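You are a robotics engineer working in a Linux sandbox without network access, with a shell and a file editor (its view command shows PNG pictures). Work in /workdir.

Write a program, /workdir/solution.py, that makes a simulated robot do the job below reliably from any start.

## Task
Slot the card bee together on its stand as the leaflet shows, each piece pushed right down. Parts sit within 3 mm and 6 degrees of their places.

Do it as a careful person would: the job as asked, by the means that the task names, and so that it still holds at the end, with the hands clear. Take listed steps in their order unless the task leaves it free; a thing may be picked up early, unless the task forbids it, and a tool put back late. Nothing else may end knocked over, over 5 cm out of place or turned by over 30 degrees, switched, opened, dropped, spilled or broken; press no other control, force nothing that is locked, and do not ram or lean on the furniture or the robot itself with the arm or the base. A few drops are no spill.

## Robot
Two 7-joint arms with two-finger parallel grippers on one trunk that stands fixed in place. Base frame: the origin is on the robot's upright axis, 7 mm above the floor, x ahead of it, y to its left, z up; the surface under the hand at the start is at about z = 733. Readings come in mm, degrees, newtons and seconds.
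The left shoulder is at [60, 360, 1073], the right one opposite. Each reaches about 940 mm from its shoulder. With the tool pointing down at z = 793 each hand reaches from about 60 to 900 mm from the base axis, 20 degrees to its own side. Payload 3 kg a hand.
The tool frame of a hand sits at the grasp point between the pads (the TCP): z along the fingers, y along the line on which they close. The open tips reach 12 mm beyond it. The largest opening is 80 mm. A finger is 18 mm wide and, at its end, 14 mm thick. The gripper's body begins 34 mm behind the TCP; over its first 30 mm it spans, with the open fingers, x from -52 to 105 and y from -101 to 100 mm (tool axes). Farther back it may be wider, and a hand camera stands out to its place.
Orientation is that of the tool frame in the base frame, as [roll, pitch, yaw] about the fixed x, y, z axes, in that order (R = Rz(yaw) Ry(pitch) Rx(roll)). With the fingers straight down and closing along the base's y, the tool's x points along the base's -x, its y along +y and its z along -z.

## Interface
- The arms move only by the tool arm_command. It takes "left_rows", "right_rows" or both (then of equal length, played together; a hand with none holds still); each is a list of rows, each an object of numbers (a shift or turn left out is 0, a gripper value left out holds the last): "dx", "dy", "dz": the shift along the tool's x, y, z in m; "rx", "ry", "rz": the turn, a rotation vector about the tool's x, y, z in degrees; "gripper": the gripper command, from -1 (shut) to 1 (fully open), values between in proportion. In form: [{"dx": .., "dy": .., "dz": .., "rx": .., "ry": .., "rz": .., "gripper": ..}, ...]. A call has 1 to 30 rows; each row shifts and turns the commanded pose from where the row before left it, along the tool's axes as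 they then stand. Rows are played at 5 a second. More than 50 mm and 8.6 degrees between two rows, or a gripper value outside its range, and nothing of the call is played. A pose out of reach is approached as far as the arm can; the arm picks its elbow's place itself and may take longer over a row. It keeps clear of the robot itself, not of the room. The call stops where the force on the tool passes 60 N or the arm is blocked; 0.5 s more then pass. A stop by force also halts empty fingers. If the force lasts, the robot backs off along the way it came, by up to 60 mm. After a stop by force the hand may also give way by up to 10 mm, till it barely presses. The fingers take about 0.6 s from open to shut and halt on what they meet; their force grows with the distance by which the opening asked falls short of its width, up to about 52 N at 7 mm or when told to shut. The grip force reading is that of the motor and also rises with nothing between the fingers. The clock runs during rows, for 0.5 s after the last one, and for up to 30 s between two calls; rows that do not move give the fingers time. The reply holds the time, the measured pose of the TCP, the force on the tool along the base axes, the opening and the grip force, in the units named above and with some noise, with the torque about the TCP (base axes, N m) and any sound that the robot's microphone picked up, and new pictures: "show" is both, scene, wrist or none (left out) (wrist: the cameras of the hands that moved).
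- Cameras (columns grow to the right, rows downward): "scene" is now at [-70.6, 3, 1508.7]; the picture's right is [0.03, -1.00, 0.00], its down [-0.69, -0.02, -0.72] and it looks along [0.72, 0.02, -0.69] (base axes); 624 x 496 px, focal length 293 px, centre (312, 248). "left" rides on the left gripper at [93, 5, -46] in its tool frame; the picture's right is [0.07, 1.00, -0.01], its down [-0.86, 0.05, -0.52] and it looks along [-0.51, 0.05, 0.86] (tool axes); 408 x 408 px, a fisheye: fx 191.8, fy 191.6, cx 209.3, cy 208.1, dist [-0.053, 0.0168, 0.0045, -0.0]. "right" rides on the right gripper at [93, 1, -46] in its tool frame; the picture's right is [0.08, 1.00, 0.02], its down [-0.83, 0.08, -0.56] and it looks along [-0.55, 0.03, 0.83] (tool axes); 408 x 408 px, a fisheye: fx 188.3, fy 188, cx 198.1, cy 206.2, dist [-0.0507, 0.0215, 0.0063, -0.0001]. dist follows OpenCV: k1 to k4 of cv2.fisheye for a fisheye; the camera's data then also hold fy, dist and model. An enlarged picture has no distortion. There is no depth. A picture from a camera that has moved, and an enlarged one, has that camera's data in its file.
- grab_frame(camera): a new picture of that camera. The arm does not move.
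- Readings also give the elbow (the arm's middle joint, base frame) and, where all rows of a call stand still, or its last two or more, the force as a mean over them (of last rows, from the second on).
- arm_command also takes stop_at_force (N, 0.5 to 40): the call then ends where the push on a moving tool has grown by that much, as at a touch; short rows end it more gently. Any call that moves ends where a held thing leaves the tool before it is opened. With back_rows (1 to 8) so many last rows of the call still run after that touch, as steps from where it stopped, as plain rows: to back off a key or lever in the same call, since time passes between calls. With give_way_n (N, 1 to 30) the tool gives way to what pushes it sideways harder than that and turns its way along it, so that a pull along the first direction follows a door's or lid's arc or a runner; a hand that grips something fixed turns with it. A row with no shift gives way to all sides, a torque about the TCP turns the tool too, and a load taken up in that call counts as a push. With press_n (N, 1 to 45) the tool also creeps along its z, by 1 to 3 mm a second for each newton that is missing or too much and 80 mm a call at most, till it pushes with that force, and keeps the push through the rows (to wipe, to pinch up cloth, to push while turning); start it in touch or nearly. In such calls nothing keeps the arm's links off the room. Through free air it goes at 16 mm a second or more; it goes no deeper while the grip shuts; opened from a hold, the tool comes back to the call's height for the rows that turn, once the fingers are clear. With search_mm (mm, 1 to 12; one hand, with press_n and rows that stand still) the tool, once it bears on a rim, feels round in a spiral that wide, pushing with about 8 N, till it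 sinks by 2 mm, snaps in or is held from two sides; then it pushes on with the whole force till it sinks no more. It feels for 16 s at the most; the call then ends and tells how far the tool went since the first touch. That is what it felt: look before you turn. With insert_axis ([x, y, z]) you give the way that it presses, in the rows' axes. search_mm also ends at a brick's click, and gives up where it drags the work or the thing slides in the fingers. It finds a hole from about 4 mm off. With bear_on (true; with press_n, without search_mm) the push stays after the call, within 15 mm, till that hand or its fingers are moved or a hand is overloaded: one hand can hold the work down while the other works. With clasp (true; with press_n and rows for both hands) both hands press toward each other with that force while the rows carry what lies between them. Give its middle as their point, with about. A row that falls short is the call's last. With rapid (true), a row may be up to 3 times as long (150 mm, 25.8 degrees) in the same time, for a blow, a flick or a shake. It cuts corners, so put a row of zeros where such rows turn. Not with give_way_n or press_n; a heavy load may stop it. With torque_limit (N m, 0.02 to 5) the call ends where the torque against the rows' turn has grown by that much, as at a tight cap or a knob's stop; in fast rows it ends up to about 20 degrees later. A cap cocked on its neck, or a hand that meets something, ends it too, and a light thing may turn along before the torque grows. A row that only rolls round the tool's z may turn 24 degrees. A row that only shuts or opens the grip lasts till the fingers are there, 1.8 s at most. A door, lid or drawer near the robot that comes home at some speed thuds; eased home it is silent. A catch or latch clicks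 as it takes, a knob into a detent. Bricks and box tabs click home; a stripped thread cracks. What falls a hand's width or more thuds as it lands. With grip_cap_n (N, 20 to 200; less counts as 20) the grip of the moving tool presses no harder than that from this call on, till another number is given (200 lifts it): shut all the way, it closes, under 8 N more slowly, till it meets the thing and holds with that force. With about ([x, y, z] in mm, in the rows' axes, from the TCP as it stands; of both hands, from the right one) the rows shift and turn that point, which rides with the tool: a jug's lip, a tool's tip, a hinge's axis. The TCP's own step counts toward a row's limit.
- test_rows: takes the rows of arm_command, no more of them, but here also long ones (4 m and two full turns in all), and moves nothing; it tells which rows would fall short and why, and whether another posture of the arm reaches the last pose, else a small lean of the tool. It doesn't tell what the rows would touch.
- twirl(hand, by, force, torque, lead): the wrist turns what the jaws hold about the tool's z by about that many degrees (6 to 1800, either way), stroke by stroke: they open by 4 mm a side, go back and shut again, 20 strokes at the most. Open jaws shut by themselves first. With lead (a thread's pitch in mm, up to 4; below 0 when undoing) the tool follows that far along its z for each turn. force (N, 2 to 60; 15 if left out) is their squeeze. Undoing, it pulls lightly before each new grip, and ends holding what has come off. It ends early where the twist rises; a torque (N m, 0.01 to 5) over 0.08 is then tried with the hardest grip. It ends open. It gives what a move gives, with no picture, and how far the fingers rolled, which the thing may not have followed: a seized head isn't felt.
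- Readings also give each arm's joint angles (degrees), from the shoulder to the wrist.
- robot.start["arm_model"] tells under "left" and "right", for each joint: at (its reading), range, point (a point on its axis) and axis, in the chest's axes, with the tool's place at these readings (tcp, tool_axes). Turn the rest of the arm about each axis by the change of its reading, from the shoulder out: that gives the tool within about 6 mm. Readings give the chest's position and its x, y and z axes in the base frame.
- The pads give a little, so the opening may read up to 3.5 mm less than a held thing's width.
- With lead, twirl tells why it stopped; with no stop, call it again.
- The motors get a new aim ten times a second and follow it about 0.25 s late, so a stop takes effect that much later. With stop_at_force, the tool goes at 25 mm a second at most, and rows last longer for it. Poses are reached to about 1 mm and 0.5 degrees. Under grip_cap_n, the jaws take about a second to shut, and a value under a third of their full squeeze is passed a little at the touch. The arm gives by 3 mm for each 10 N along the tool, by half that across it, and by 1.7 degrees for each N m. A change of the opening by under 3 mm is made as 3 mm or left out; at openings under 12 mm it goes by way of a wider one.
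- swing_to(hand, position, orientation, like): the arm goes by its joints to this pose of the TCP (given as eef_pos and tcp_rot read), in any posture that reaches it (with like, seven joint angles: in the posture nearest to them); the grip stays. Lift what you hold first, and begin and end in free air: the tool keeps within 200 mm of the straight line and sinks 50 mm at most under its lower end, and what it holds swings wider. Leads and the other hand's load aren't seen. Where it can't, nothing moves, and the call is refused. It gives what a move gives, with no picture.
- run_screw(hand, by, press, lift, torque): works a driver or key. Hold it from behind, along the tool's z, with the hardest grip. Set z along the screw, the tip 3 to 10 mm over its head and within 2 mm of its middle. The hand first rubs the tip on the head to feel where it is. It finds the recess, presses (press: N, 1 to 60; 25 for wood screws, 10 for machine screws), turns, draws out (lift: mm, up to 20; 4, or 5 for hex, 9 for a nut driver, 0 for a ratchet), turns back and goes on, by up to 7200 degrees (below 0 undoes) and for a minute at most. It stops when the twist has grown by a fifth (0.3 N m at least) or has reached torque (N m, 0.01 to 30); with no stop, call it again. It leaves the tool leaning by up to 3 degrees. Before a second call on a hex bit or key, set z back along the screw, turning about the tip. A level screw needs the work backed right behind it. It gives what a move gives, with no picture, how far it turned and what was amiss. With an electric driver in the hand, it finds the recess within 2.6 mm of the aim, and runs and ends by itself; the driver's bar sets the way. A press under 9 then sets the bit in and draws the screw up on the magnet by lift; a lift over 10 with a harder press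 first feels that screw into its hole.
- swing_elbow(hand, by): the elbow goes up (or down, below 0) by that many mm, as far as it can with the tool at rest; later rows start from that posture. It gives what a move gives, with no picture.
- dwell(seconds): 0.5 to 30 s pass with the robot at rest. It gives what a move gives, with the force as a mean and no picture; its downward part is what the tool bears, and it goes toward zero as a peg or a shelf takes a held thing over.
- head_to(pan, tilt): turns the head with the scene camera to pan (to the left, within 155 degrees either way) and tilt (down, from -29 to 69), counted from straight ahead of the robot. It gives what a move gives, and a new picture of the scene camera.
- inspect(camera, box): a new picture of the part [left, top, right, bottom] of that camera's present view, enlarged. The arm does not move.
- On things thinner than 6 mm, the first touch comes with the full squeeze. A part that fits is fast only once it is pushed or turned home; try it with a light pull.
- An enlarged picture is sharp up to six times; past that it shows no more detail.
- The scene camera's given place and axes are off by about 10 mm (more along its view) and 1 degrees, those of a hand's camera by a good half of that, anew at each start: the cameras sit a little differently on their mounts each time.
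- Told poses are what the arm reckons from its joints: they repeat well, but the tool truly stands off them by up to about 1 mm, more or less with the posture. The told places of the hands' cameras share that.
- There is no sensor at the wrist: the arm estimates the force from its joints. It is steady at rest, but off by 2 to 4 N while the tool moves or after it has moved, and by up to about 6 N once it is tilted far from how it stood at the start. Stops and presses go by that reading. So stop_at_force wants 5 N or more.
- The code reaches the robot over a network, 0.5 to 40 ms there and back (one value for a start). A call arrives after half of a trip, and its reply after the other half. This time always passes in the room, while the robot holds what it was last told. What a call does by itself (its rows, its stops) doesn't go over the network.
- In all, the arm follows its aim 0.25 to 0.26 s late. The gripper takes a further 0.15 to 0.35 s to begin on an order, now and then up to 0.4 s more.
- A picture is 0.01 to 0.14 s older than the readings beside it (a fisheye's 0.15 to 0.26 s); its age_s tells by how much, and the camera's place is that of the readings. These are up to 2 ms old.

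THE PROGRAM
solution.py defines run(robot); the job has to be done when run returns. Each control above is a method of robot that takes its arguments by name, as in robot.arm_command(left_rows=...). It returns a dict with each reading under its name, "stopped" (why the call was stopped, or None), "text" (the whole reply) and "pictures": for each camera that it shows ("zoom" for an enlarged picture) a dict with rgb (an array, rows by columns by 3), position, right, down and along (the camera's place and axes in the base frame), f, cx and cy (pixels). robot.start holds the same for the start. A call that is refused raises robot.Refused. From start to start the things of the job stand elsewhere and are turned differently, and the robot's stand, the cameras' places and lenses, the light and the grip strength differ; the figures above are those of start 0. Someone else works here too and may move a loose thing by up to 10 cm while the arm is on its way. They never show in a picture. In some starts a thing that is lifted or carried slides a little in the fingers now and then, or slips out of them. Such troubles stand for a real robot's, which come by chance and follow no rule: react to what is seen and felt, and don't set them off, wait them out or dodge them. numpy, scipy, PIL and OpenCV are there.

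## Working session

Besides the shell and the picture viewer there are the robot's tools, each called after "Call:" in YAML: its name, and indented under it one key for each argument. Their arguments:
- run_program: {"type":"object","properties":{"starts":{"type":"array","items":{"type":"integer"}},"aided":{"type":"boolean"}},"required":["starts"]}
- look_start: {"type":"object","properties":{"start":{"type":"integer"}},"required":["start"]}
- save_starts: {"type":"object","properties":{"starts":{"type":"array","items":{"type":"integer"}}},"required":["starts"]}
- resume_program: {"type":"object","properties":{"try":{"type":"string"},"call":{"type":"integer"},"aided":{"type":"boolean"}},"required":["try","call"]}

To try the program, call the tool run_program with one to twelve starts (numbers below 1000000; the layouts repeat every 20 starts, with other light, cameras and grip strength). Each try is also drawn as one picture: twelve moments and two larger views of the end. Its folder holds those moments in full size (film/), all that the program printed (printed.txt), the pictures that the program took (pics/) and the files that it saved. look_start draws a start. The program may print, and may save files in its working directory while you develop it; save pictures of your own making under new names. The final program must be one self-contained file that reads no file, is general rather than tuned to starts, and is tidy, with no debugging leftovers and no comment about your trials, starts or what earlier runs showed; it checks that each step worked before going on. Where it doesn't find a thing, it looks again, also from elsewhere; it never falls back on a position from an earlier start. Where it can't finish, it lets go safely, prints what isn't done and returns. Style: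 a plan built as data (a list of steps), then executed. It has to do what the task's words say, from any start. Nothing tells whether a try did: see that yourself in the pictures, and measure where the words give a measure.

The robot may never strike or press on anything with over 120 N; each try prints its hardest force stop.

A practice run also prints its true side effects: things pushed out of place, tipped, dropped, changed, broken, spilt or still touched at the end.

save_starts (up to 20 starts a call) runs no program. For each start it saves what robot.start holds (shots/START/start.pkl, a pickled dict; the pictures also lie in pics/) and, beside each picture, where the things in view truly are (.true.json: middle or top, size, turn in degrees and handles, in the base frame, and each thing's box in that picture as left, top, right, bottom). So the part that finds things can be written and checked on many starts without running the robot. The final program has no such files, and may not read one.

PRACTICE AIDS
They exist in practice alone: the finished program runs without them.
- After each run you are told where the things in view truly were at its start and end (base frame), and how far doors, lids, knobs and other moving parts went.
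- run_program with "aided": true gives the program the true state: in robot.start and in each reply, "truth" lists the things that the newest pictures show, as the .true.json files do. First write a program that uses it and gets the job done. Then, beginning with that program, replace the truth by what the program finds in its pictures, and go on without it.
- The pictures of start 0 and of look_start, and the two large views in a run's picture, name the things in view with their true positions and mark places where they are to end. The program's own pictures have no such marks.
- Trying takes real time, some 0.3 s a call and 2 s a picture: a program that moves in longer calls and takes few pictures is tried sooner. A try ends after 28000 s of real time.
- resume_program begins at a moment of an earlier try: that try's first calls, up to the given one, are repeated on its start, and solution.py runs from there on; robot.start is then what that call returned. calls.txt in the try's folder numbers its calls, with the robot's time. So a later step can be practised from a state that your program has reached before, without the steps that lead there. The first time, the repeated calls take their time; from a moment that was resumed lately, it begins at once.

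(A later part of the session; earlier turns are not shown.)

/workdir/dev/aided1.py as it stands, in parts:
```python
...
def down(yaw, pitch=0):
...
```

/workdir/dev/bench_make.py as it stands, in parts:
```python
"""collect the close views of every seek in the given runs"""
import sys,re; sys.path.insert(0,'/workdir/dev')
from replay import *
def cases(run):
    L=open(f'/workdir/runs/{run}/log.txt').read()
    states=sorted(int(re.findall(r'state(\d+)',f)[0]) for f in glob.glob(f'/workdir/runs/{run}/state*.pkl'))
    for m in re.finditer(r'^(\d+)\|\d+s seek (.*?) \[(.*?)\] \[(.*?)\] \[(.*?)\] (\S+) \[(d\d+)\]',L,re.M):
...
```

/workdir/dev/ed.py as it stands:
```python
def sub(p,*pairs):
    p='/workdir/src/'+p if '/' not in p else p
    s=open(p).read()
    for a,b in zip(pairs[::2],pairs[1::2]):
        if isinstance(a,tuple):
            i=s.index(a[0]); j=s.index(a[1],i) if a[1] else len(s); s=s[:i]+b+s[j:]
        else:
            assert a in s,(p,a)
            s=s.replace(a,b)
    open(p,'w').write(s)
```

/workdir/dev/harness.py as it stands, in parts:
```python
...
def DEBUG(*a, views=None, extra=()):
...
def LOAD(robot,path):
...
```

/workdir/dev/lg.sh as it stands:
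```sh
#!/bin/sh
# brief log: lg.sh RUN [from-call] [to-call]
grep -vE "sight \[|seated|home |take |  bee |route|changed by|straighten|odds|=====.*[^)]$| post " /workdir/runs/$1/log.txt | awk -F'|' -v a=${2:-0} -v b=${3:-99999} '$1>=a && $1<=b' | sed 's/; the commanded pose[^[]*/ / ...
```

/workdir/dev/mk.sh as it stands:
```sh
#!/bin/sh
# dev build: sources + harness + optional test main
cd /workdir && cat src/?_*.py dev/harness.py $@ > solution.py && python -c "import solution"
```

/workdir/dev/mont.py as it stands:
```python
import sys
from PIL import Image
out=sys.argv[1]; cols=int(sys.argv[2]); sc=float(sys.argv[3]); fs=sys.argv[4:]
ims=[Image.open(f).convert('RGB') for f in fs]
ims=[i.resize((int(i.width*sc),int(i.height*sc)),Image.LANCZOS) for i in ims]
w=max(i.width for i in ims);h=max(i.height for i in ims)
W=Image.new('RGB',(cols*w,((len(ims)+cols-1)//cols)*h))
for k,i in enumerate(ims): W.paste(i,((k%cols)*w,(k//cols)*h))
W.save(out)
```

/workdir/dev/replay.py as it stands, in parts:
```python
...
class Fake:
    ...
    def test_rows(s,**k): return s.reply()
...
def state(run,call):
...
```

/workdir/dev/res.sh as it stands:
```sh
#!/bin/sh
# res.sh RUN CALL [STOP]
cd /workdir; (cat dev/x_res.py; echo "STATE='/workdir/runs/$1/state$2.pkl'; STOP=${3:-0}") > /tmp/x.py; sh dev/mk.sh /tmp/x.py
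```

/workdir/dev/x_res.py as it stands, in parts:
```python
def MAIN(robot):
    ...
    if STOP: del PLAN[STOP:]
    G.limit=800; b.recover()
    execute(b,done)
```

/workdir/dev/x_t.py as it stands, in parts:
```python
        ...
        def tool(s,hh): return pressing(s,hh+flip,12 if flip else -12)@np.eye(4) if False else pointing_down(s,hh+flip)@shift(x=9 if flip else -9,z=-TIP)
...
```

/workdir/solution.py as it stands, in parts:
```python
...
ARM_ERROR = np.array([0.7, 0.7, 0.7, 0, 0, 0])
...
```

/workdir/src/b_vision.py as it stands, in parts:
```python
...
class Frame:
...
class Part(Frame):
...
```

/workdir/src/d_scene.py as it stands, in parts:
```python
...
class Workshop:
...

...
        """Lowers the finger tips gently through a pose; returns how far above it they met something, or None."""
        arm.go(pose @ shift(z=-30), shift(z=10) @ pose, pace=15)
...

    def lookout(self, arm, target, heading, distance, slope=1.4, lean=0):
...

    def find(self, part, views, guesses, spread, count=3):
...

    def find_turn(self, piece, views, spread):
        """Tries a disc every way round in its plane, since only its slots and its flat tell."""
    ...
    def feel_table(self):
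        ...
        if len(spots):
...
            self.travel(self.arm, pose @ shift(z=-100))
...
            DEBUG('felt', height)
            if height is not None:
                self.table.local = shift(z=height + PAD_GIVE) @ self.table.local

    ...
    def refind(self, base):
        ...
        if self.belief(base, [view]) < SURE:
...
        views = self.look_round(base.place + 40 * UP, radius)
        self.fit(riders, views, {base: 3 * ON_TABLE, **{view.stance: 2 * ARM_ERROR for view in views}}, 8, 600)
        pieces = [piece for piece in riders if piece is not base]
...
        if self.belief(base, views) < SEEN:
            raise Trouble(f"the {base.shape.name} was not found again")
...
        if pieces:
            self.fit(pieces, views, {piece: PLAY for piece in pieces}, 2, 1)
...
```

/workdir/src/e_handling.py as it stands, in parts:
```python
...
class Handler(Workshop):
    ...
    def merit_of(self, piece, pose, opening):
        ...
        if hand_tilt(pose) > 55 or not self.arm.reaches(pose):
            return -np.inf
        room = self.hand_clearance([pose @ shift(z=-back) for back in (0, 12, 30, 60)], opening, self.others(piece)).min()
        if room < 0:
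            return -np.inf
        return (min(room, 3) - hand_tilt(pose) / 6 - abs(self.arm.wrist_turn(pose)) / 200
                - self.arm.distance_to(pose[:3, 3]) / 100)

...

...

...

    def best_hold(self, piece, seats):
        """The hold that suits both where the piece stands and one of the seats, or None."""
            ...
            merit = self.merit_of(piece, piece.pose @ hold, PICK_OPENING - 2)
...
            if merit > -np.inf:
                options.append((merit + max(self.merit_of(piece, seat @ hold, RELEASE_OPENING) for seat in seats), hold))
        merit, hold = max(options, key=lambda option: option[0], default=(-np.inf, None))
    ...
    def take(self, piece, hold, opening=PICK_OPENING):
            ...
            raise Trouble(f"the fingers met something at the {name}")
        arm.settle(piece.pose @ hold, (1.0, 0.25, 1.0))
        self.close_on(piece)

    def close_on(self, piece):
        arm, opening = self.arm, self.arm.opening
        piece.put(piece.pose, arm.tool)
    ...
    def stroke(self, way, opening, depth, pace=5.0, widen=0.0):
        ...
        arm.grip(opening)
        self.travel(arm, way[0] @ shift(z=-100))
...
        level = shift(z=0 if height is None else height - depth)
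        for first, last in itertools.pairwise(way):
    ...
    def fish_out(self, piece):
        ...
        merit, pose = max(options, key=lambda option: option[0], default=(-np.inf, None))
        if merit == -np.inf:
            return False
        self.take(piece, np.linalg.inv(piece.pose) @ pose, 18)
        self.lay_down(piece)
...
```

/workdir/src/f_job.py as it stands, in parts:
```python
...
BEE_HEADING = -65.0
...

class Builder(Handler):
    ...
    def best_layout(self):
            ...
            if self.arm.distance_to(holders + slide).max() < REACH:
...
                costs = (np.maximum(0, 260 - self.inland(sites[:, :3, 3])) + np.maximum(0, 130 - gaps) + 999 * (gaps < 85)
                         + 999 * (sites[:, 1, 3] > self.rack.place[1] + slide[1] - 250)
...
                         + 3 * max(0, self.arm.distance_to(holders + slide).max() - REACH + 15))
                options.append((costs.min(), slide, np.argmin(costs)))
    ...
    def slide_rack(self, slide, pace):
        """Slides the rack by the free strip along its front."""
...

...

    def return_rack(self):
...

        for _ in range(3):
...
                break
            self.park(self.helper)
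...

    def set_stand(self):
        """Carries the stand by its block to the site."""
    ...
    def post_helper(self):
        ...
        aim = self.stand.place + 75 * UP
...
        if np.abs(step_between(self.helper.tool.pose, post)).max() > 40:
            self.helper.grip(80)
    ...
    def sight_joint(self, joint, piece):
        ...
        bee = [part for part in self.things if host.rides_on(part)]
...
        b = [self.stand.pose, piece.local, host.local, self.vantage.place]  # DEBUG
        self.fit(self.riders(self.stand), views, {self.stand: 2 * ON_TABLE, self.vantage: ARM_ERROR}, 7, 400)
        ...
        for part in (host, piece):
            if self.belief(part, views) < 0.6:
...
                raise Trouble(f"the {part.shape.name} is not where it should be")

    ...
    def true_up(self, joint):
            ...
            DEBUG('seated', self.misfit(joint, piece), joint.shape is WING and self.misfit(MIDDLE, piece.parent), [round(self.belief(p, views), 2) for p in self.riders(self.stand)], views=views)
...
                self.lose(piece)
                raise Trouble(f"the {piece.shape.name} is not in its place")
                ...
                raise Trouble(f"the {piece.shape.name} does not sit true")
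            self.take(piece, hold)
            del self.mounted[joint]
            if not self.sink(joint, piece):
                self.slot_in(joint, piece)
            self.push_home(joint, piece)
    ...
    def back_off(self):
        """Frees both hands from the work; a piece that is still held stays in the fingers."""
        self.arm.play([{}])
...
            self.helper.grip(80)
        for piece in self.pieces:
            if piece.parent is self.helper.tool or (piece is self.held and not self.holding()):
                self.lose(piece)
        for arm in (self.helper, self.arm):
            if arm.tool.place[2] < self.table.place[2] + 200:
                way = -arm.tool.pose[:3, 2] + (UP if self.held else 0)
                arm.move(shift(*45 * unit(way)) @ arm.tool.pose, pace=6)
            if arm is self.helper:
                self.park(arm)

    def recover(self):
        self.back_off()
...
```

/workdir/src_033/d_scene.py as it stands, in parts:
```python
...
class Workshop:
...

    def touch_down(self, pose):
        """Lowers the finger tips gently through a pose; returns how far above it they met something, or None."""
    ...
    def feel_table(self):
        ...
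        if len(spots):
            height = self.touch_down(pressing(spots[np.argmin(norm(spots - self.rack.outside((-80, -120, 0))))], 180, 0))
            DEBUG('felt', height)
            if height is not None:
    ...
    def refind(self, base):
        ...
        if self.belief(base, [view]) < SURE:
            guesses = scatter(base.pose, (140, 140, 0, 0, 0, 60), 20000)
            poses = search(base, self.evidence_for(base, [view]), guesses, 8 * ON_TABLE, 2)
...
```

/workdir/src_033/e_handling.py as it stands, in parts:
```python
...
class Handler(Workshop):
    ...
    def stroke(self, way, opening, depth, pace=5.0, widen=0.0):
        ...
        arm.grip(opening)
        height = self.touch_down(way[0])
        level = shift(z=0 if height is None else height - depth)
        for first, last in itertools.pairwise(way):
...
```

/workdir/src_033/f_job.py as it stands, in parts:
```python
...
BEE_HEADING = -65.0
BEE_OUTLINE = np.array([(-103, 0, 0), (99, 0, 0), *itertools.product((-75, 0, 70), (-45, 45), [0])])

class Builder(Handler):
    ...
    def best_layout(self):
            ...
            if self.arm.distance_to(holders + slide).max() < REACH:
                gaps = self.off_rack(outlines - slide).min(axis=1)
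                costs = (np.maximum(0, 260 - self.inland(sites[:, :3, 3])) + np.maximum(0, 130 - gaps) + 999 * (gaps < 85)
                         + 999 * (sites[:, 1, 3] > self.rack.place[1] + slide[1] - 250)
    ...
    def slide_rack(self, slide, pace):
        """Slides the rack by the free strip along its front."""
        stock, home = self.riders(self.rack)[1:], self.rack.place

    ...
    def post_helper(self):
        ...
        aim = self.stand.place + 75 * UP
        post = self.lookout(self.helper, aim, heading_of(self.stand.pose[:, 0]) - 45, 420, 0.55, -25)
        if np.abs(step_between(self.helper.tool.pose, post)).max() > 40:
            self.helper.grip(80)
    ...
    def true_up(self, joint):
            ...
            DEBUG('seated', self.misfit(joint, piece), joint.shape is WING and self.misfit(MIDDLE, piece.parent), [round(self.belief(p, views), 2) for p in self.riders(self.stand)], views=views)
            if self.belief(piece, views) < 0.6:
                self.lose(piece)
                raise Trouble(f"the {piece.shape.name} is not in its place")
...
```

```bash
cd /workdir && grep -c "is_wedged" src/e_handling.py; python - <<'E'
import sys
sys.path.insert(0,'dev')
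from ed import sub
sub('d_scene.py',
('    def find(self, part','    def find_turn'),
'''    def find(self, part, views, guesses, spread, count=3):
        """Leaves the part where it is or puts it near a guess, as the views bear out best; returns the belief in it."""
        poses = search(part, self.evidence_for(part, views), guesses, spread, count)
        return self.try_poses(part, views, [part.pose, *poses], spread)

''',
('            guesses = scatter(base.pose, (140','        views = self.look_round(base.place'),
'''            self.find(base, [view], scatter(base.pose, (140, 140, 0, 0, 0, 60), 20000), 8 * ON_TABLE, 2)
''',
('        if self.belief(base, views) < SEEN:','        if pieces:'),
'''        pieces = [piece for piece in riders if piece is not base]
        poses = {piece: piece.pose for piece in pieces if piece.parent is base}
        self.fit([base], views, {base: 2 * ON_TABLE}, 6, 300)
        if self.belief(base, views) < SEEN:
            raise Trouble(f"the {base.shape.name} was not found again")
        for piece, pose in poses.items():
            piece.put(pose, base)
''',
'''    def touch_down(self, pose):''','''    def touch_down(self, arm, pose):''',
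'''        self.travel(self.arm, pose @ shift(z=-100))
        self.arm.go(pose @ shift(z=-30), shift(z=10) @ pose, pace=15)
        untouched = self.arm.move(shift(z=-9) @ pose, pace=1.2, stop_at_force=6)
        return None if untouched else self.arm.tool.place[2] - pose[2, 3]
''','''        arm.go(pose @ shift(z=-30), shift(z=10) @ pose, pace=15)
        untouched = arm.move(shift(z=-9) @ pose, pace=1.2, stop_at_force=6)
        return None if untouched else arm.tool.place[2] - pose[2, 3]
''',
'''            height = self.touch_down(pressing(spots[np.argmin(norm(spots - self.rack.outside((-80, -120, 0))))], 180, 0))
''','''            pose = pressing(spots[np.argmin(norm(spots - self.rack.outside((-80, -120, 0))))], 180, 0)
            self.travel(self.arm, pose @ shift(z=-100))
            height = self.touch_down(self.arm, pose)
''')
sub('e_handling.py',
'''        height = self.touch_down(way[0])
''','''        self.travel(arm, way[0] @ shift(z=-100))
        height = self.touch_down(arm, way[0])
''',
'''            return -np.inf
        return (min(room, 3) - hand_tilt(pose) / 6 - abs(self.arm.wrist_turn(pose)) / 200
                - self.arm.distance_to(pose[:3, 3]) / 100)
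''','''            return -np.inf
        return (min(room, 3) - hand_tilt(pose) / 6 - abs(self.arm.wrist_turn(pose)) / 200
                - self.arm.distance_to(pose[:3, 3]) / 100)

    def is_wedged(self, piece):
        """Whether the piece stands with its slot on a rail of the rack, and so would take the rack along."""
        return self.rack.distance(piece.outside([(0, y, piece.shape.low[2] + 7) for y in range(-2, 3)])).max() < 0.7

    def press_beside(self, piece, pose):
        """Where the other hand can hold the rack down with this one at `pose`: how far from the piece, and its pose."""
        spots = self.rack.outside([(x, y, BOARD.high[2]) for x in range(-120, 121, 20) for y in range(-105, 0, 5)])
        presses = [pressing(spot, heading_of(-self.rack.pose[:, 1]), lean) for spot in spots for lean in (-12, -18)
                   if norm(spot - piece.middle) < 160]
        hands = [part for lift in (0, 30) for part in hand_parts(shift(z=lift) @ pose, CARD)]
        rooms = self.hand_clearance(shift(z=8) @ presses, 0, self.things + hands) if presses else []
        return min(((norm(press[:3, 3] - piece.middle), press) for press, room in zip(presses, rooms)
                    if room > 6 and self.helper.reaches(press)), key=lambda option: option[0], default=(np.inf, None))

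    def pull_off(self, piece):
        """Draws the held piece off the rack while the other hand holds that down."""
        helper, press = self.helper, self.press_beside(piece, self.arm.tool.pose)[1]
        if press is None:
            raise Trouble(f"the {piece.shape.name} is wedged on the rack")
        beside = shift(*70 * towards(hand_heading(press)) + 40 * UP) @ press
        helper.grip(0)
        self.travel(helper, shift(*90 * towards(helper.bearing(press) + 180)) @ beside)
        helper.go(beside, pace=20)
        if self.touch_down(helper, press) is None:
            raise Trouble("the rack is not under the fingers")
        helper.move(shift(z=-6) @ helper.tool.pose, pace=1.5)
        self.arm.rise(24, pace=2)
        helper.rise(12, pace=2)
        helper.go(press @ shift(z=-30), beside, shift(*90 * towards(helper.bearing(press) + 180)) @ beside, pace=20)
''',
'''            if merit > -np.inf:
                options.append(''','''            if merit > -np.inf and self.is_wedged(piece):
                merit -= self.press_beside(piece, piece.pose @ hold)[0] / 10
            if merit > -np.inf:
                options.append(''',
'''                self.take(piece, hold)
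            if self.held:''','''                self.take(piece, hold)
                if self.is_wedged(piece):
                    self.pull_off(piece)
            if self.held:''',
'''        if merit == -np.inf:
            return False
        self.take(piece, np.linalg''','''        if merit == -np.inf:
            return False
        self.take(piece, np.linalg''')
sub('f_job.py',
"BEE_OUTLINE = np.array([(-103, 0, 0), (99, 0, 0), *itertools.product((-75, 0, 70), (-45, 45), [0])])",
"BEE_OUTLINE = np.array([(-103, 0, 0), (99, 0, 0), *itertools.product((-72, 72), (-22, 22), [0]),\n                        *itertools.product(range(-72, 73, 24), (-45, 45), [0])])",
'''                gaps = self.off_rack(outlines - slide).min(axis=1)
''','''                gaps, *on_return = (self.off_rack(outlines - stage).min(axis=1)
                                    for stage in np.linspace(slide, -self.rack_drawn, 6))
''',
'''                         + (80 + 0.15 * norm(slide)) * any(slide)
''','''                         + (80 + 0.15 * norm(slide)) * any(slide) + 4 * np.clip(20 - np.min(on_return, axis=0), 0, 40)
''',
"        stock, home = self.riders(self.rack)[1:], self.rack.place","        stock = self.riders(self.rack)[1:]",
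('    def return_rack','    def set_stand'),
'''    def return_rack(self):
        """Slides the rack back to where it stood, as far as it keeps clear of the bee."""
        def cost(slide):
            gaps = self.off_rack(self.stand.outside(BEE_OUTLINE) - np.linspace(0, slide, 20)[:, None]).min(axis=1)
            return norm(self.rack_drawn + slide) + np.interp(gaps[1:].min(), (4, 12, 25), (999, 20, 0)) * slide.any()

        for _ in range(3):
            slide = min(np.array(list(itertools.product(range(-80, 240, 8), range(-480, 80, 8), [0]))), key=cost)
            if norm(slide) < 15 or norm(self.rack_drawn) < 35:
                break
            self.park(self.helper)
            self.slide_rack(slide, pace=5)
        if norm(self.rack_drawn) > 50:
            print("Not done: the rack is not all the way back")

''',
'''        post = self.lookout(self.helper, aim, heading_of(self.stand.pose[:, 0]) - 45, 420, 0.55, -25)
''','''        post = max((self.lookout(self.helper, aim, heading_of(self.stand.pose[:, 0]) + angle, 420, 0.55, -25)
                    for angle in (-45, -37, -30, 30, -60)), key=self.helper.reaches)
''',
'''        b = [self.stand.pose, piece.local''','''        held_as = piece.local
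        b = [self.stand.pose, piece.local''',
'''            if self.belief(part, views) < 0.6:
''','''            if self.belief(part, views) < 0.6:
                piece.local = held_as
''',
'''            if self.belief(piece, views) < 0.6:
                self.lose(piece)''','''            if self.belief(piece, views) < 0.55:
                self.lose(piece)''',
'''        self.arm.play([{}])
        self.helper.grip(80)
''','''        self.arm.play([{}])
        if self.held and self.is_wedged(self.held):
            self.arm.grip(PICK_OPENING)
        if self.helper.opening > 1:
            self.helper.grip(80)
''')
E
sh dev/mk.sh; cat > /tmp/t5.py <<'E'
import sys; sys.path.insert(0,'/workdir/dev')
from replay import *
b,f=state('033_start415',270); p=b.pieces[3]; t=time.time()
print([b.is_wedged(q) for q in b.pieces]); h=b.best_hold(p,b.seats_of(PLAN[9].joint)); print(time.time()-t)
d,pr=b.press_beside(p,p.pose@h); print(b.rack.inside((p.pose@h)[:3,3]),hand_heading(p.pose@h),hand_tilt(p.pose@h),d,b.rack.inside(pr[:3,3]),hand_tilt(pr))
for run in open('/tmp/rl').read().split()[15:]:
    c=sorted(int(os.path.basename(f)[5:-4]) for f in glob.glob(f'/workdir/runs/{run}/state*.pkl'))
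    b,f=state(run,c[1]); t=time.time(); s,site=b.best_layout(); b.stand.put(site,b.table); e,_=state(run,c[2])
    post=[b.helper.reaches(b.lookout(b.helper,site[:3,3]+75*UP,-65+a,420,.55,-25)) for a in (-45,-37,-30,30)]
    print(run[9:],s[:2],site[:2,3],'was',e.site[:2,3],np.argmax(post),sum(b.is_wedged(q) for q in b.pieces if q in b.things),f'{time.time()-t:.0f}s',end=' | ')
E
OMP_NUM_THREADS=1 python /tmp/t5.py | sed 's/  */ /g; s/\.\]/]/g'
```

```text
0
[False, False, False, True, False, False, False, False, False]
5.924538612365723
[119.6 41. 63.1] 17.659872999947133 0.6862778048932635 82.88380114342358 [120. -59.1 22.7] 17.999999999999986
216 [0 0] [ 510. -170] was [ 510. -170] 0 0 2s | 300 [0 0] [ 490. -190] was [ 490. -190] 0 0 2s | 301 [0 0] [ 500. -180] was [ 500. -180] 0 0 2s | 302 [-60 140] [590. -90] was [590. -90] 0 0 2s | 303 [0 0] [ 530. -150] was [ 530. -150] 0 0 2s | 304 [-40 280] [ 490. -180] was [ 490. -190] 0 0 1s | 305 [0 0] [ 500. -180] was [ 500. -190] 0 0 2s | 306 [-40 180] [610. -60] was [610. -60] 0 0 2s | 307 [ 0 160] [ 470. -190] was [ 490. -180] 0 0 1s | 318 [0 0] [ 500. -180] was [ 480. -200] 0 0 1s | 319 [ 0 120] [ 550. -130] was [ 550. -130] 0 0 2s | 408 [ 0 160] [ 450. -220] was [ 470. -210] 0 0 1s | 409 [0 0] [ 440. -230] was [ 440. -230] 0 0 1s | 410 [-20 100] [ 560. -130] was [ 560. -130] 0 0 2s | 411 [0 0] [ 440. -230] was [ 440. -230] 0 0 1s | 412 [-20 140] [ 500. -170] was [ 520. -150] 0 0 1s | 413 [0 0] [ 450. -220] was [ 460. -220] 0 0 1s | 414 [ 0 180] [ 560. -120] was [ 560. -110] 0 0 2s | 415 [0 0] [ 490. -190] was [ 490. -190] 0 1 2s | 416 [0 0] [ 510. -170] was [ 510. -170] 0 0 2s | 417 [-60 160] [ 560. -110] was [590. -80] 0 0 1s | 
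```

```bash
cd /workdir && python - <<'E'
import sys
sys.path.insert(0,'dev')
from ed import sub
sub('e_handling.py',
'''                if self.is_wedged(piece):
                    self.pull_off(piece)
''','',
'''        arm.settle(piece.pose @ hold, (1.0, 0.25, 1.0))
        self.close_on(piece)
''','''        arm.settle(piece.pose @ hold, (1.0, 0.25, 1.0))
        self.close_on(piece)
        if self.is_wedged(piece):
            self.pull_off(piece)
''',
'''        self.arm.rise(24, pace=2)
''','''        DEBUG('holding down', helper.tool.place, helper.force)
        self.arm.rise(24, pace=2)
        DEBUG('pulled', helper.force, self.arm.force, views=[self.look(None, piece.middle, 250)])
''')
E
sh dev/res.sh 033_start415 270
```

```text
(no output)
```

Call:
resume_program:
  try: "033_start415"
  call: 270

```text
start 415: the program ran to its end; ended at 482 s after 75 calls; force stops 0; side effects: none; picture: runs/035_start415/film.png
truly, at the start (base frame, mm): bee stand middle [677.0, -206.0, 752.0], turned -94.0 degrees; card bee body middle [778.0, 146.0, 787.0], turned -73.0 degrees; small black card disc middle [594.0, 182.0, 769.0], turned 108.0 degrees; yellow card disc middle [622.0, 111.0, 775.0], turned 111.0 degrees; large black card disc middle [608.0, 140.0, 779.0], turned 108.0 degrees; yellow card disc middle [650.0, 13.0, 775.0], turned 108.0 degrees; small black card disc middle [636.0, 56.0, 769.0], turned 108.0 degrees; card wing middle [691.0, 194.0, 784.0], turned -72.0 degrees; card wing middle [718.0, 114.0, 784.0], turned -72.0 degrees; card feeler piece middle [744.0, -1.0, 775.0], turned 107.0 degrees; bee parts rack middle [685.0, 103.0, 748.0], turned -72.0 degrees
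truly, at the end (base frame, mm): bee stand middle [526.0, -180.0, 752.0], turned -95.0 degrees; card bee body middle [527.0, -179.0, 793.0], turned -95.0 degrees; small black card disc middle [531.0, -145.0, 812.0], turned 85.0 degrees; yellow card disc middle [529.0, -168.0, 813.0], turned -95.0 degrees; large black card disc middle [527.0, -192.0, 813.0], turned 84.0 degrees; yellow card disc middle [525.0, -215.0, 813.0], turned -96.0 degrees; small black card disc middle [523.0, -239.0, 812.0], turned 85.0 degrees; card wing middle [691.0, 193.0, 784.0], turned -72.0 degrees; card wing middle [717.0, 114.0, 784.0], turned -72.0 degrees; card feeler piece middle [743.0, -1.0, 775.0], turned 108.0 degrees; bee parts rack middle [685.0, 103.0, 748.0], turned -72.0 degrees; bee leaflet middle [978.0, -175.0, 869.0], turned -87.0 degrees
feelers onto the head: the right arm fell short of its aim
feelers onto the head: the right arm did not get to its aim
feelers onto the head: the right arm did not get to its aim
feelers onto the head: the right arm did not get to its aim
feelers onto the head: the right arm did not get to its aim
feelers onto the head: the right arm did not get to its aim
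feelers onto the head: the right arm did not get to its aim
feelers onto the head: the right arm did not get to its aim
Not done: feelers onto the head; check what the wings will cover; far wing; near wing; slide the rack back; check the whole bee
The hands could not be cleared: the right arm did not get to its aim
```

```bash
cd /workdir && sh dev/lg.sh 035_start415 | head -14
```

```text
22|25s refind stand [ 491.3 -190.2 737.3] [0.77, 0.85, 0.92, 0.93, 0.94, 0.94, 0.9] [d001]
32|37s refind rack [684.2 104. 738. ] [0.9, 0.79, 0.79, 0.83] [d002]
50|98s ! arm_command {} right hand out of reach, approached as far as the arm can: row 2 (row 2: the arm would meet the other arm; short by 6.0 mm and 0.0 degrees) right joints all
50|98s TROUBLE the right arm fell short of its aim
50|98s ===== feelers onto the head (recover)
54|103s ! arm_command {} right hand out of reach, approached as far as the arm can: row 1 (row 1: the arm would meet the other arm; short by 34.0 mm and 0.0 degrees) right joints a
54|103s TROUBLE the right arm did not get to its aim
54|103s ===== feelers onto the head (recover)
56|105s ! arm_command {} right hand out of reach, approached as far as the arm can: row 6 (row 6: the arm would meet the other arm; short by 4.0 mm and 0.0 degrees) right joints al
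57|106s ! arm_command {} right hand out of reach, approached as far as the arm can: row 1 (row 1: the arm would meet the other arm; short by 35.0 mm and 0.0 degrees) right joints a
57|106s TROUBLE the right arm did not get to its aim
57|106s ===== feelers onto the head (recover)
59|107s ! arm_command {} right hand out of reach, approached as far as the arm can: row 1 (row 1: the arm would meet the other arm; short by 6.0 mm and 0.0 degrees) right joints al
60|107s ! arm_command {} right hand out of reach, approached as far as the arm can: row 1 (row 1: the arm would meet the other arm; short by 36.0 mm and 0.0 degrees) right joints a
```

```bash
cd /workdir && R=runs/035_start415; grep -a "^50|" $R/log.txt | head -1 | cut -c200-420; grep -a "take " $R/log.txt | cut -c1-20; head -3 $R/calls.txt; sed -n 40,51p $R/calls.txt | tr '\n' ';'; wc -l $R/calls.txt; ls $R/film | tr '\n' ' '; python dev/mont.py /tmp/m.jpg 1 0.8 $R/film/11*
```

```text
he tool's z of: [150.0, -270.0] [622.7, -41.7, 796.1] [-0.9, -2.1, 1.3] 0.0 [179.9, 18.1, -161.7] [4.8, 40.8, 21.9, 112.1, -54.7, 17.8, 52.2]
43|67s take feeler p
1 3.1 s arm_command
2 4.0 s arm_command
3 7.0 s arm_command
40 49.6 s inspect;41 73.4 s arm_command;42 74.9 s arm_command;43 76.8 s arm_command;44 79.8 s arm_command;45 83.8 s arm_command;46 84.7 s arm_command;47 89.2 s arm_command;48 90.1 s arm_command;49 91.4 s arm_command;50 95.3 s arm_command;51 97.6 s arm_command;345 runs/035_start415/calls.txt
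00_0s.png 01_28s.png 02_48s.png 03_95s.png 04_123s.png 05_149s.png 06_186s.png 07_222s.png 08_277s.png 09_345s.png 10_408s.png 11_482s.png 
```

View /tmp/m.jpg

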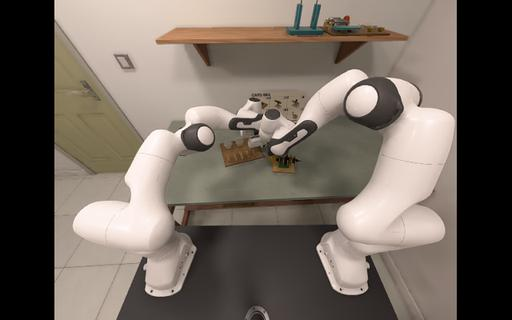

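```bash
cd /workdir && sed -n 313,320p runs/035_start415/calls.txt | tr '\n' ';'; cat > /tmp/x.py <<'E'

def MAIN(robot):
    b,done=LOAD(robot,'/workdir/runs/033_start415/state270.pkl')
    arm,h=b.arm,b.helper; print(arm.opening,h.tool.place)
    r=heading_of(-b.rack.pose[:,1])
    b.travel(h,pointing_down((560,-250,1000),r))
    for sw,lean in ((0,-18),(30,-18),(60,-18),(90,-18),(180,30),(180,50),(205,50),(275,50),(275,35),(300,50)):
        out=[]
        for y in (-30,-50,-65,-80,-95,-110):
            p=pressing(b.rack.outside((125,y,8)),r+sw,lean)
            t=robot.test_rows(right_rows=h.rows_through([shift(*150*towards(h.bearing(p)+180)+200*UP)@p,p@shift(z=-100),p],2000,90))['text']
            out.append('ok' if 'short' not in t else 'meet' if 'other arm' in t else 'x')
        print(sw,lean,round(h.wrist_turn(p)),out)
E
sh dev/mk.sh /tmp/x.py
```

```text
313 447.6 s inspect;314 450.0 s arm_command;315 450.9 s arm_command;316 452.8 s arm_command;317 456.3 s arm_command;318 458.1 s arm_command;319 459.8 s arm_command;320 461.4 s arm_command;
```

Call:
resume_program:
  try: "035_start415"
  call: 316

```text
start 415: the program ran to its end; ended at 458 s after 64 calls; force stops 0; side effects: bee feelers is still touched; picture: runs/036_start415/film.png
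truly, at the start (base frame, mm): bee stand middle [677.0, -206.0, 752.0], turned -94.0 degrees; card bee body middle [778.0, 146.0, 787.0], turned -73.0 degrees; small black card disc middle [594.0, 182.0, 769.0], turned 108.0 degrees; yellow card disc middle [622.0, 111.0, 775.0], turned 111.0 degrees; large black card disc middle [608.0, 140.0, 779.0], turned 108.0 degrees; yellow card disc middle [650.0, 13.0, 775.0], turned 108.0 degrees; small black card disc middle [636.0, 56.0, 769.0], turned 108.0 degrees; card wing middle [691.0, 194.0, 784.0], turned -72.0 degrees; card wing middle [718.0, 114.0, 784.0], turned -72.0 degrees; card feeler piece middle [744.0, -1.0, 775.0], turned 107.0 degrees; bee parts rack middle [685.0, 103.0, 748.0], turned -72.0 degrees
truly, at the end (base frame, mm): bee stand middle [491.0, -191.0, 752.0], turned -65.0 degrees; card bee body middle [490.0, -190.0, 793.0], turned -65.0 degrees; small black card disc middle [476.0, -158.0, 812.0], turned 115.0 degrees; yellow card disc middle [486.0, -180.0, 813.0], turned -65.0 degrees; large black card disc middle [495.0, -201.0, 813.0], turned 115.0 degrees; yellow card disc middle [506.0, -223.0, 813.0], turned -65.0 degrees; small black card disc middle [515.0, -244.0, 812.0], turned 115.0 degrees; card wing middle [691.0, 193.0, 784.0], turned -72.0 degrees; card wing middle [718.0, 113.0, 784.0], turned -72.0 degrees; card feeler piece middle [743.0, -1.0, 775.0], turned 108.0 degrees; bee parts rack middle [685.0, 103.0, 748.0], turned -72.0 degrees; bee leaflet middle [978.0, -175.0, 869.0], turned -87.0 degrees
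2.4 [ 399.6 -437.  1012. ]
0 -18 -55 ['meet', 'meet', 'meet', 'meet', 'meet', 'ok']
30 -18 -26 ['meet', 'meet', 'meet', 'meet', 'ok', 'ok']
60 -18 4 ['meet', 'meet', 'meet', 'ok', 'ok', 'ok']
90 -18 34 ['meet', 'meet', 'meet', 'meet', 'ok', 'ok']
180 30 125 ['meet', 'meet', 'meet', 'meet', 'meet', 'meet']
180 50 125 ['meet', 'ok', 'ok', 'ok', 'ok', 'ok']
205 50 150 ['ok', 'ok', 'ok', 'x', 'ok', 'ok']
275 50 -140 ['ok', 'ok', 'ok', 'ok', 'ok', 'ok']
275 35 -141 ['meet', 'meet', 'meet', 'meet', 'meet', 'ok']
300 50 -115 ['meet', 'meet', 'meet', 'meet', 'ok', 'ok']
```

```bash
cd /workdir && python - <<'E'
import sys
sys.path.insert(0,'dev')
from ed import sub
sub('e_handling.py',
('    def press_beside','    def best_hold'),
'''    def presses_beside(self, piece, pose):
        """Poses in which the other hand can hold the rack down with this one at `pose`, the nearest first."""
        spots = self.rack.outside([(x, y, BOARD.high[2]) for x in range(-125, 126, 25) for y in range(-105, 106, 15)])
        presses = [pressing(spot, heading_of(self.rack.pose[:, 1]) + swing, 49) for swing in (0, 20, 95, 110)
                   for spot in spots[norm(spots - piece.middle) < 130]]
        things = self.things + [part for lift in (0, 25) for part in hand_parts(shift(z=lift) @ pose, CARD)]
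        return sorted((press for press in filter(self.helper.reaches, presses) if all(
            self.hand_clearance([shift(z=8) @ press @ shift(z=-back)], 0, things)[0] > 6 for back in range(0, 201, 40))),
            key=lambda press: norm(press[:3, 3] - piece.middle))

    def pull_off(self, piece):
        """Draws the held piece off the rack while the other hand holds that down."""
        helper = self.helper
        for press in self.presses_beside(piece, self.arm.tool.pose):
            away = press @ shift(z=-200)
            if helper.could_follow([shift(z=100) @ away, away, shift(z=10) @ press, shift(z=-6) @ press]):
                break
        else:
            raise Trouble(f"the {piece.shape.name} is wedged on the rack")
        self.travel(helper, away)
        helper.grip(0)
        if self.touch_down(helper, press) is None:
            raise Trouble("the rack is not under the fingers")
        helper.move(shift(z=-2.5) @ helper.tool.pose, pace=1.5)
        DEBUG('holding down', self.rack.inside(helper.tool.place), helper.force)
        self.arm.rise(22, pace=2)
        DEBUG('pulled', helper.force, self.arm.force, views=[self.look(None, piece.middle, 250)])
        helper.rise(10, pace=2)
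        helper.go(away, pace=20)

''',
'''                merit -= self.press_beside(piece, piece.pose @ hold)[0] / 10
''','''                merit += (piece.pose @ hold)[:3, 0] @ self.rack.pose[:3, 1] * 5  # the camera makes way for the other hand
''')
sub('f_job.py',
('        for arm in (self.helper, self.arm):\n            if arm.tool.place[2]','    def recover'),
'''        for arm in (self.helper, self.arm):
            if arm.tool.place[2] < self.table.place[2] + 200:
                way = -arm.tool.pose[:3, 2] + (UP if self.held else 0)
                arm.move(shift(*45 * unit(way)) @ arm.tool.pose, pace=6)
            if arm is self.helper and norm(arm.tool.place - self.arm.tool.place) < 200:
                arm.move(arm.tool.pose @ shift(z=-150), pace=20)

''')
E
sh dev/res.sh 033_start415 270; cat > /tmp/t5.py <<'E'
import sys; sys.path.insert(0,'/workdir/dev')
from replay import *
b,f=state('033_start415',270); p=b.pieces[3]; t=time.time()
h=b.best_hold(p,b.seats_of(PLAN[9].joint))
for h in [h]+b.holds_on(p,[0]):
    pr=b.presses_beside(p,p.pose@h); print(b.rack.inside((p.pose@h)[:3,3]),round(hand_heading(p.pose@h)),len(pr),[(b.rack.inside(q[:3,3])[:2],round(hand_heading(q))) for q in pr[:2]],round(time.time()-t))
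E
OMP_NUM_THREADS=1 python /tmp/t5.py
```

```text
[119.    7.   63.3] 18 0 [] 1
[119.    7.   63.3] 18 0 [] 2
[119.    7.   63.3] -162 0 [] 2
[119.6  41.   63.1] 18 1 [(array([125.9, -92.4]), 39)] 3
[119.6  41.   63.1] -162 0 [] 4
```

```bash
cd /workdir && cat > /tmp/t5.py <<'E'
import sys; sys.path.insert(0,'/workdir/dev')
from replay import *
b,f=state('033_start415',270); p=b.pieces[3]
for h in b.holds_on(p,[0])[2:3]:
  pose=p.pose@h; hands=[part for lift in (0, 25) for part in hand_parts(shift(z=lift) @ pose, CARD)]
  for sw in (0,20,95,110):
    for lean in (44,50,56):
      o=[]
      for y in (-15,-30,-45,-60,-75,-90):
        pr=pressing(b.rack.outside((125,y,8)),heading_of(b.rack.pose[:,1])+sw,lean); W=[shift(z=8)@pr@shift(z=-k) for k in range(0,201,40)]
        o.append(round(b.hand_clearance(W,0,hands).min()))
      print(sw,lean,b.helper.reaches(pr),round(b.helper.wrist_turn(pr)),'things',round(b.hand_clearance(W,0,b.things).min()),o)
E
OMP_NUM_THREADS=1 python /tmp/t5.py
```

```text
0 44 True 125 things 9 [-31, -31, -27, -17, -3, 12]
0 50 True 125 things -5 [-31, -30, -19, -4, 10, 12]
0 56 True 125 things -5 [-30, -20, -6, 9, 12, 12]
20 44 True 145 things 9 [-31, -30, -29, -21, -7, 8]
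20 50 True 145 things 6 [-31, -31, -24, -9, 5, 12]
20 56 True 145 things -5 [-30, -26, -12, 3, 12, 12]
95 44 True -140 things 1 [-32, -30, -30, -30, -31, -31]
95 50 True -140 things 6 [-32, -29, -29, -28, -28, -28]
95 56 True -140 things 9 [-31, -31, -31, -21, -17, -17]
110 44 True -125 things -4 [-37, -30, -31, -31, -31, -31]
110 50 True -125 things -3 [-37, -31, -31, -31, -31, -31]
110 56 True -125 things -3 [-32, -30, -31, -31, -29, -30]
```

```bash
cd /workdir && python - <<'E'
import sys
sys.path.insert(0,'dev')
from ed import sub
sub('e_handling.py',
('    def presses_beside','    def pull_off'),
'''    def presses_beside(self, piece):
        """Poses in which the other hand can hold the rack down from the front, the nearest to the held piece first."""
        tops = RACK.faces.points[RACK.faces.normals[:, 2] > 0]
        spots = self.rack.outside(tops[np.unique(tops // (25, 12, 4), axis=0, return_index=True)[1]])
        things = self.things + hand_parts(shift(z=25) @ self.arm.tool.pose, CARD) + self.arm.parts[:3]
        for spot in spots[np.argsort(norm(spots - piece.middle))[:150]]:
            for swing, lean in itertools.product((20, 0), (56, 50, 44)):
                press = pressing(spot, heading_of(self.rack.pose[:, 1]) + swing, lean)
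                if self.helper.reaches(press) and all(
                        self.hand_clearance([shift(z=8) @ press @ shift(z=-back)], 0, things)[0] > 6
                        for back in range(0, 201, 40)):
                    yield press

''',"self.presses_beside(piece, self.arm.tool.pose)","self.presses_beside(piece)",
'''                merit += (piece.pose @ hold)[:3, 0] @ self.rack.pose[:3, 1] * 5  # the camera makes way for the other hand
''','''                merit += self.rack.inside(moved(piece.pose @ hold, (20, 0, 0)))[1] / 5  # room for the other hand
''')
E
sh dev/res.sh 033_start415 270; cat > /tmp/t5.py <<'E'
import sys; sys.path.insert(0,'/workdir/dev')
from replay import *
b,f=state('033_start415',270); p=b.pieces[3]; t=time.time()
h=b.best_hold(p,b.seats_of(PLAN[9].joint)); b.arm.tool.local=p.pose@h
pr=list(b.presses_beside(p)); print(b.rack.inside((p.pose@h)[:3,3]),round(hand_heading(p.pose@h)),round(hand_tilt(p.pose@h)),len(pr),[(b.rack.inside(moved(q,(9,0,12))),round(hand_heading(q)),round(hand_tilt(q))) for q in pr[:3]],round(time.time()-t))
E
OMP_NUM_THREADS=1 python /tmp/t5.py
```

```text
[119.6  41.   63.1] 18 1 53 [(array([ 78.2, -46. ,  36. ]), 19, 56), (array([ 69.8, -46. ,  36. ]), 19, 56), (array([ 74.6, -57. ,  36. ]), 39, 56)] 3
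```

Call:
resume_program:
  try: "033_start415"
  call: 270

```text
start 415: the program ran to its end; ended at 620 s after 156 calls; force stops 0; side effects: none; picture: runs/037_start415/film.png
truly, at the start (base frame, mm): bee stand middle [677.0, -206.0, 752.0], turned -94.0 degrees; card bee body middle [778.0, 146.0, 787.0], turned -73.0 degrees; small black card disc middle [594.0, 182.0, 769.0], turned 108.0 degrees; yellow card disc middle [622.0, 111.0, 775.0], turned 111.0 degrees; large black card disc middle [608.0, 140.0, 779.0], turned 108.0 degrees; yellow card disc middle [650.0, 13.0, 775.0], turned 108.0 degrees; small black card disc middle [636.0, 56.0, 769.0], turned 108.0 degrees; card wing middle [691.0, 194.0, 784.0], turned -72.0 degrees; card wing middle [718.0, 114.0, 784.0], turned -72.0 degrees; card feeler piece middle [744.0, -1.0, 775.0], turned 107.0 degrees; bee parts rack middle [685.0, 103.0, 748.0], turned -72.0 degrees
truly, at the end (base frame, mm): bee stand middle [554.0, -130.0, 752.0], turned -38.0 degrees; card bee body middle [553.0, -130.0, 793.0], turned -38.0 degrees; small black card disc middle [525.0, -109.0, 812.0], turned 136.0 degrees; yellow card disc middle [544.0, -124.0, 813.0], turned -38.0 degrees; large black card disc middle [562.0, -139.0, 813.0], turned 142.0 degrees; yellow card disc middle [581.0, -154.0, 813.0], turned -38.0 degrees; small black card disc middle [599.0, -168.0, 812.0], turned 142.0 degrees; card wing middle [436.0, 410.0, 754.0], turned 64.0 degrees; card wing middle [414.0, 475.0, 755.0], turned 112.0 degrees; card feeler piece middle [423.0, 569.0, 763.0], turned -170.0 degrees; bee parts rack middle [461.0, 498.0, 748.0], turned 86.0 degrees
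feelers onto the head: the stand is not where it was
feelers onto the head: the stand was not found again
feelers onto the head: the stand was not found again
feelers onto the head: the stand was not found again
feelers onto the head: the stand was not found again
feelers onto the head: the stand was not found again
feelers onto the head: the stand was not found again
feelers onto the head: the stand was not found again
Not done: feelers onto the head; check what the wings will cover; far wing; near wing; slide the rack back; check the whole bee
```

```bash
cd /workdir && sh dev/lg.sh 037_start415 | head -10
```

```text
22|25s refind stand [ 491.4 -190.1 737.3] [0.78, 0.85, 0.92, 0.94, 0.94, 0.94, 0.92] [d001]
32|39s refind rack [684.3 104. 738. ] [0.9, 0.78, 0.79, 0.84] [d002]
56|111s holding down [ 77.2 -68.9 50.1] [-1.1 -0.2 2.9]
58|121s pulled [-1.1 -0.2 2.9] [ 0. -1.4 -6.2] [d005]
65|164s TROUBLE the stand is not where it was
65|164s ===== feelers onto the head (recover)
82|243s TROUBLE the stand was not found again
82|243s ===== feelers onto the head (recover)
93|290s TROUBLE the stand was not found again
93|290s ===== feelers onto the head (recover)
```

```bash
cd /workdir && grep -a "^5[0-9]|" runs/037_start415/log.txt | sed 's/  */ /g' | cut -c1-330 | head -3; python dev/mont.py /tmp/m.jpg 2 0.6 runs/037_start415/d005.jpg runs/037_start415/d006.jpg
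```

```text
51|86s straighten right [112.1, -57.8, -93.7, 143.7, -141.1, 28.2, -94.3] [112.3, -55.5, -93.5, 143.5, -141.7, 27.1, -91.9]
55|107s ! arm_command {'stop_at_force': 6} right joints allow a turn about the tool's z of: [230.0, -140.0] stopped in row 3 (right hand): the force on the tool changed by as much as was asked; the commanded pose now lies on the row's line, as far along as the tool got [644.6, 10.7, 787.4] [-2.9, 0.0, 0.4] 0.0
56|111s holding down [ 77.2 -68.9 50.1] [-1.1 -0.2 2.9]
```

View /tmp/m.jpg

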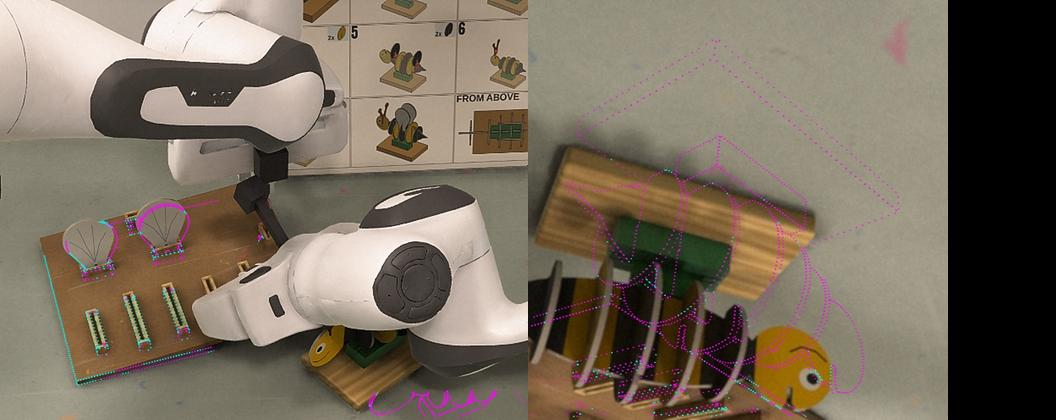

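```bash
cd /workdir && python - <<'E'
import sys
sys.path.insert(0,'dev')
from ed import sub
sub('e_handling.py',
('    def presses_beside','    def best_hold'),
'''    def presses_beside(self):
        """Poses in which the other hand can hold the rack down beside this one, those with the best leverage first."""
        tops = RACK.faces.points[(RACK.faces.normals[:, 2] > 0) & (RACK.faces.points[:, :2] * (1, -1) > 30).all(axis=1)]
        tops = tops[np.unique(tops // (20, 6, 4), axis=0, return_index=True)[1]]
        things = self.things + hand_parts(shift(z=25) @ self.arm.tool.pose, CARD) + self.arm.parts[:3]
        for spot in self.rack.outside(tops[np.argsort(-tops[:, 1])]):
            for swing in (0, 30, 60):
                press = pressing(spot, heading_of(-self.rack.pose[:, 1]) + swing, -18)
                way = [press @ shift(z=-back) for back in (220, 150, 100, 50, 12)]
                if (self.helper.reaches(press) and self.hand_clearance(way, 0, things).min() > 5
                        and self.helper.could_follow([way[0], shift(z=-12) @ press])):
                    yield press

    def pull_off(self, piece):
        """Draws the held piece off the rack while the other hand holds that down."""
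        arm, helper, press = self.arm, self.helper, next(self.presses_beside(), None)
        if press is None:
            raise Trouble(f"the {piece.shape.name} is wedged on the rack")
        self.travel(helper, press @ shift(z=-220))
        helper.grip(0)
        if self.touch_down(helper, press) is None:
            raise Trouble("the rack is not under the fingers")
        helper.move(shift(z=-6) @ press, pace=1.5)
        DEBUG('holding down', self.rack.inside(helper.tool.place), hand_heading(press), helper.force, hand_tilt(arm.tool.pose))
        for _ in range(10):
            arm.rise(3, pace=1.5)
            DEBUG('pull', arm.tool.place[2], helper.force, arm.force)
        helper.rise(12, pace=2)
        helper.go(press @ shift(z=-220), pace=20)
        view = self.look(helper, self.rack.place, 170)
        self.fit([self.rack], [view], {self.rack: 2 * ON_TABLE, view.stance: ARM_ERROR}, 5)
        DEBUG('pulled', self.belief(self.rack, [view]), views=[view, self.look(None, piece.middle, 250)])
        if self.belief(self.rack, [view]) < 0.6:
            arm.move(shift(z=-30) @ arm.tool.pose, pace=2, stop_at_force=8)
            arm.grip(PICK_OPENING)
            raise Trouble(f"the rack comes along with the {piece.shape.name}")

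''',
'''                merit += self.rack.inside(moved(piece.pose @ hold, (20, 0, 0)))[1] / 5  # room for the other hand
''','''                merit += self.rack.inside(moved(piece.pose @ hold, (20, 0, -60)))[1] / 4  # room for the other hand
''')
E
sh dev/res.sh 033_start415 270 10; sed -i 's/G.limit=800; b.recover()/G.limit=220/' solution.py
```

```text
(no output)
```

Call:
resume_program:
  try: "033_start415"
  call: 270

```text
start 415: the program ran to its end; ended at 565 s after 221 calls; force stops 0; side effects: none; picture: runs/038_start415/film.png
truly, at the start (base frame, mm): bee stand middle [677.0, -206.0, 752.0], turned -94.0 degrees; card bee body middle [778.0, 146.0, 787.0], turned -73.0 degrees; small black card disc middle [594.0, 182.0, 769.0], turned 108.0 degrees; yellow card disc middle [622.0, 111.0, 775.0], turned 111.0 degrees; large black card disc middle [608.0, 140.0, 779.0], turned 108.0 degrees; yellow card disc middle [650.0, 13.0, 775.0], turned 108.0 degrees; small black card disc middle [636.0, 56.0, 769.0], turned 108.0 degrees; card wing middle [691.0, 194.0, 784.0], turned -72.0 degrees; card wing middle [718.0, 114.0, 784.0], turned -72.0 degrees; card feeler piece middle [744.0, -1.0, 775.0], turned 107.0 degrees; bee parts rack middle [685.0, 103.0, 748.0], turned -72.0 degrees
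truly, at the end (base frame, mm): bee stand middle [491.0, -191.0, 752.0], turned -65.0 degrees; card bee body middle [490.0, -190.0, 793.0], turned -65.0 degrees; small black card disc middle [476.0, -158.0, 812.0], turned 115.0 degrees; yellow card disc middle [486.0, -180.0, 813.0], turned -65.0 degrees; large black card disc middle [495.0, -201.0, 813.0], turned 115.0 degrees; yellow card disc middle [506.0, -223.0, 813.0], turned -65.0 degrees; small black card disc middle [515.0, -244.0, 812.0], turned 115.0 degrees; card wing middle [686.0, 192.0, 784.0], turned -71.0 degrees; card wing middle [718.0, 114.0, 785.0], turned -71.0 degrees; card feeler piece middle [745.0, 0.0, 780.0], turned 109.0 degrees
feelers onto the head: the feeler piece is wedged on the rack
feelers onto the head: the rack comes along with the feeler piece
.limit: raise SystemError('call limit')
                        ^^^^^^^^^^^^^^^^^^^^^^^^^^^^^^^
SystemError: call limit
```

```bash
cd /workdir && sh dev/lg.sh 038_start415 | head -18
```

```text
63|36s TROUBLE the feeler piece is wedged on the rack
63|36s ===== feelers onto the head (recover)
83|57s refind stand [ 491.4 -190.1 737.3] [0.79, 0.86, 0.93, 0.93, 0.94, 0.93, 0.93] [d002]
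93|70s refind rack [684.4 104.2 736. ] [0.9, 0.76, 0.76] [d003]
105|89s seek feeler piece [744. 0. 764.7] [743.6 0.7 773.9] [0.32, -0.95, 0.0] 0.9167799353599548 [d004]
173|163s holding down [ 122.3 -108.9 22.5] -131.7478324252929 [-2.2 -2. 10.9] 0.4123103655467188
174|168s pull 800.9 [-2.2 -2. 10.9] [ 1.3 -0.7 -3.5]
175|172s pull 803.3 [-2.2 -2. 10.9] [ 0.5 -1. -4.6]
176|175s pull 806.1 [-2.2 -2. 10.9] [ 0.2 -0.3 -6.2]
177|178s pull 808.8 [-2.2 -2. 10.9] [-0.5 -0.2 -7. ]
178|182s pull 812.1 [-2.2 -2. 10.9] [-2.2 -2.2 -7.4]
179|185s pull 814.9 [-2.2 -2. 10.9] [-2.1 -1.6 -7.7]
180|189s pull 819.7 [-2.2 -2. 10.9] [-2.3 -2.5 -7.4]
181|192s pull 822.5 [-2.2 -2. 10.9] [-3.4 -2.4 -7.2]
182|195s pull 825.5 [-2.2 -2. 10.9] [-4.1 -2.7 -7.6]
183|199s pull 828.8 [-2.2 -2. 10.9] [-4.3 -1.8 -7.5]
188|214s pulled 0.4440458 [d007]
190|225s TROUBLE the rack comes along with the feeler piece
```

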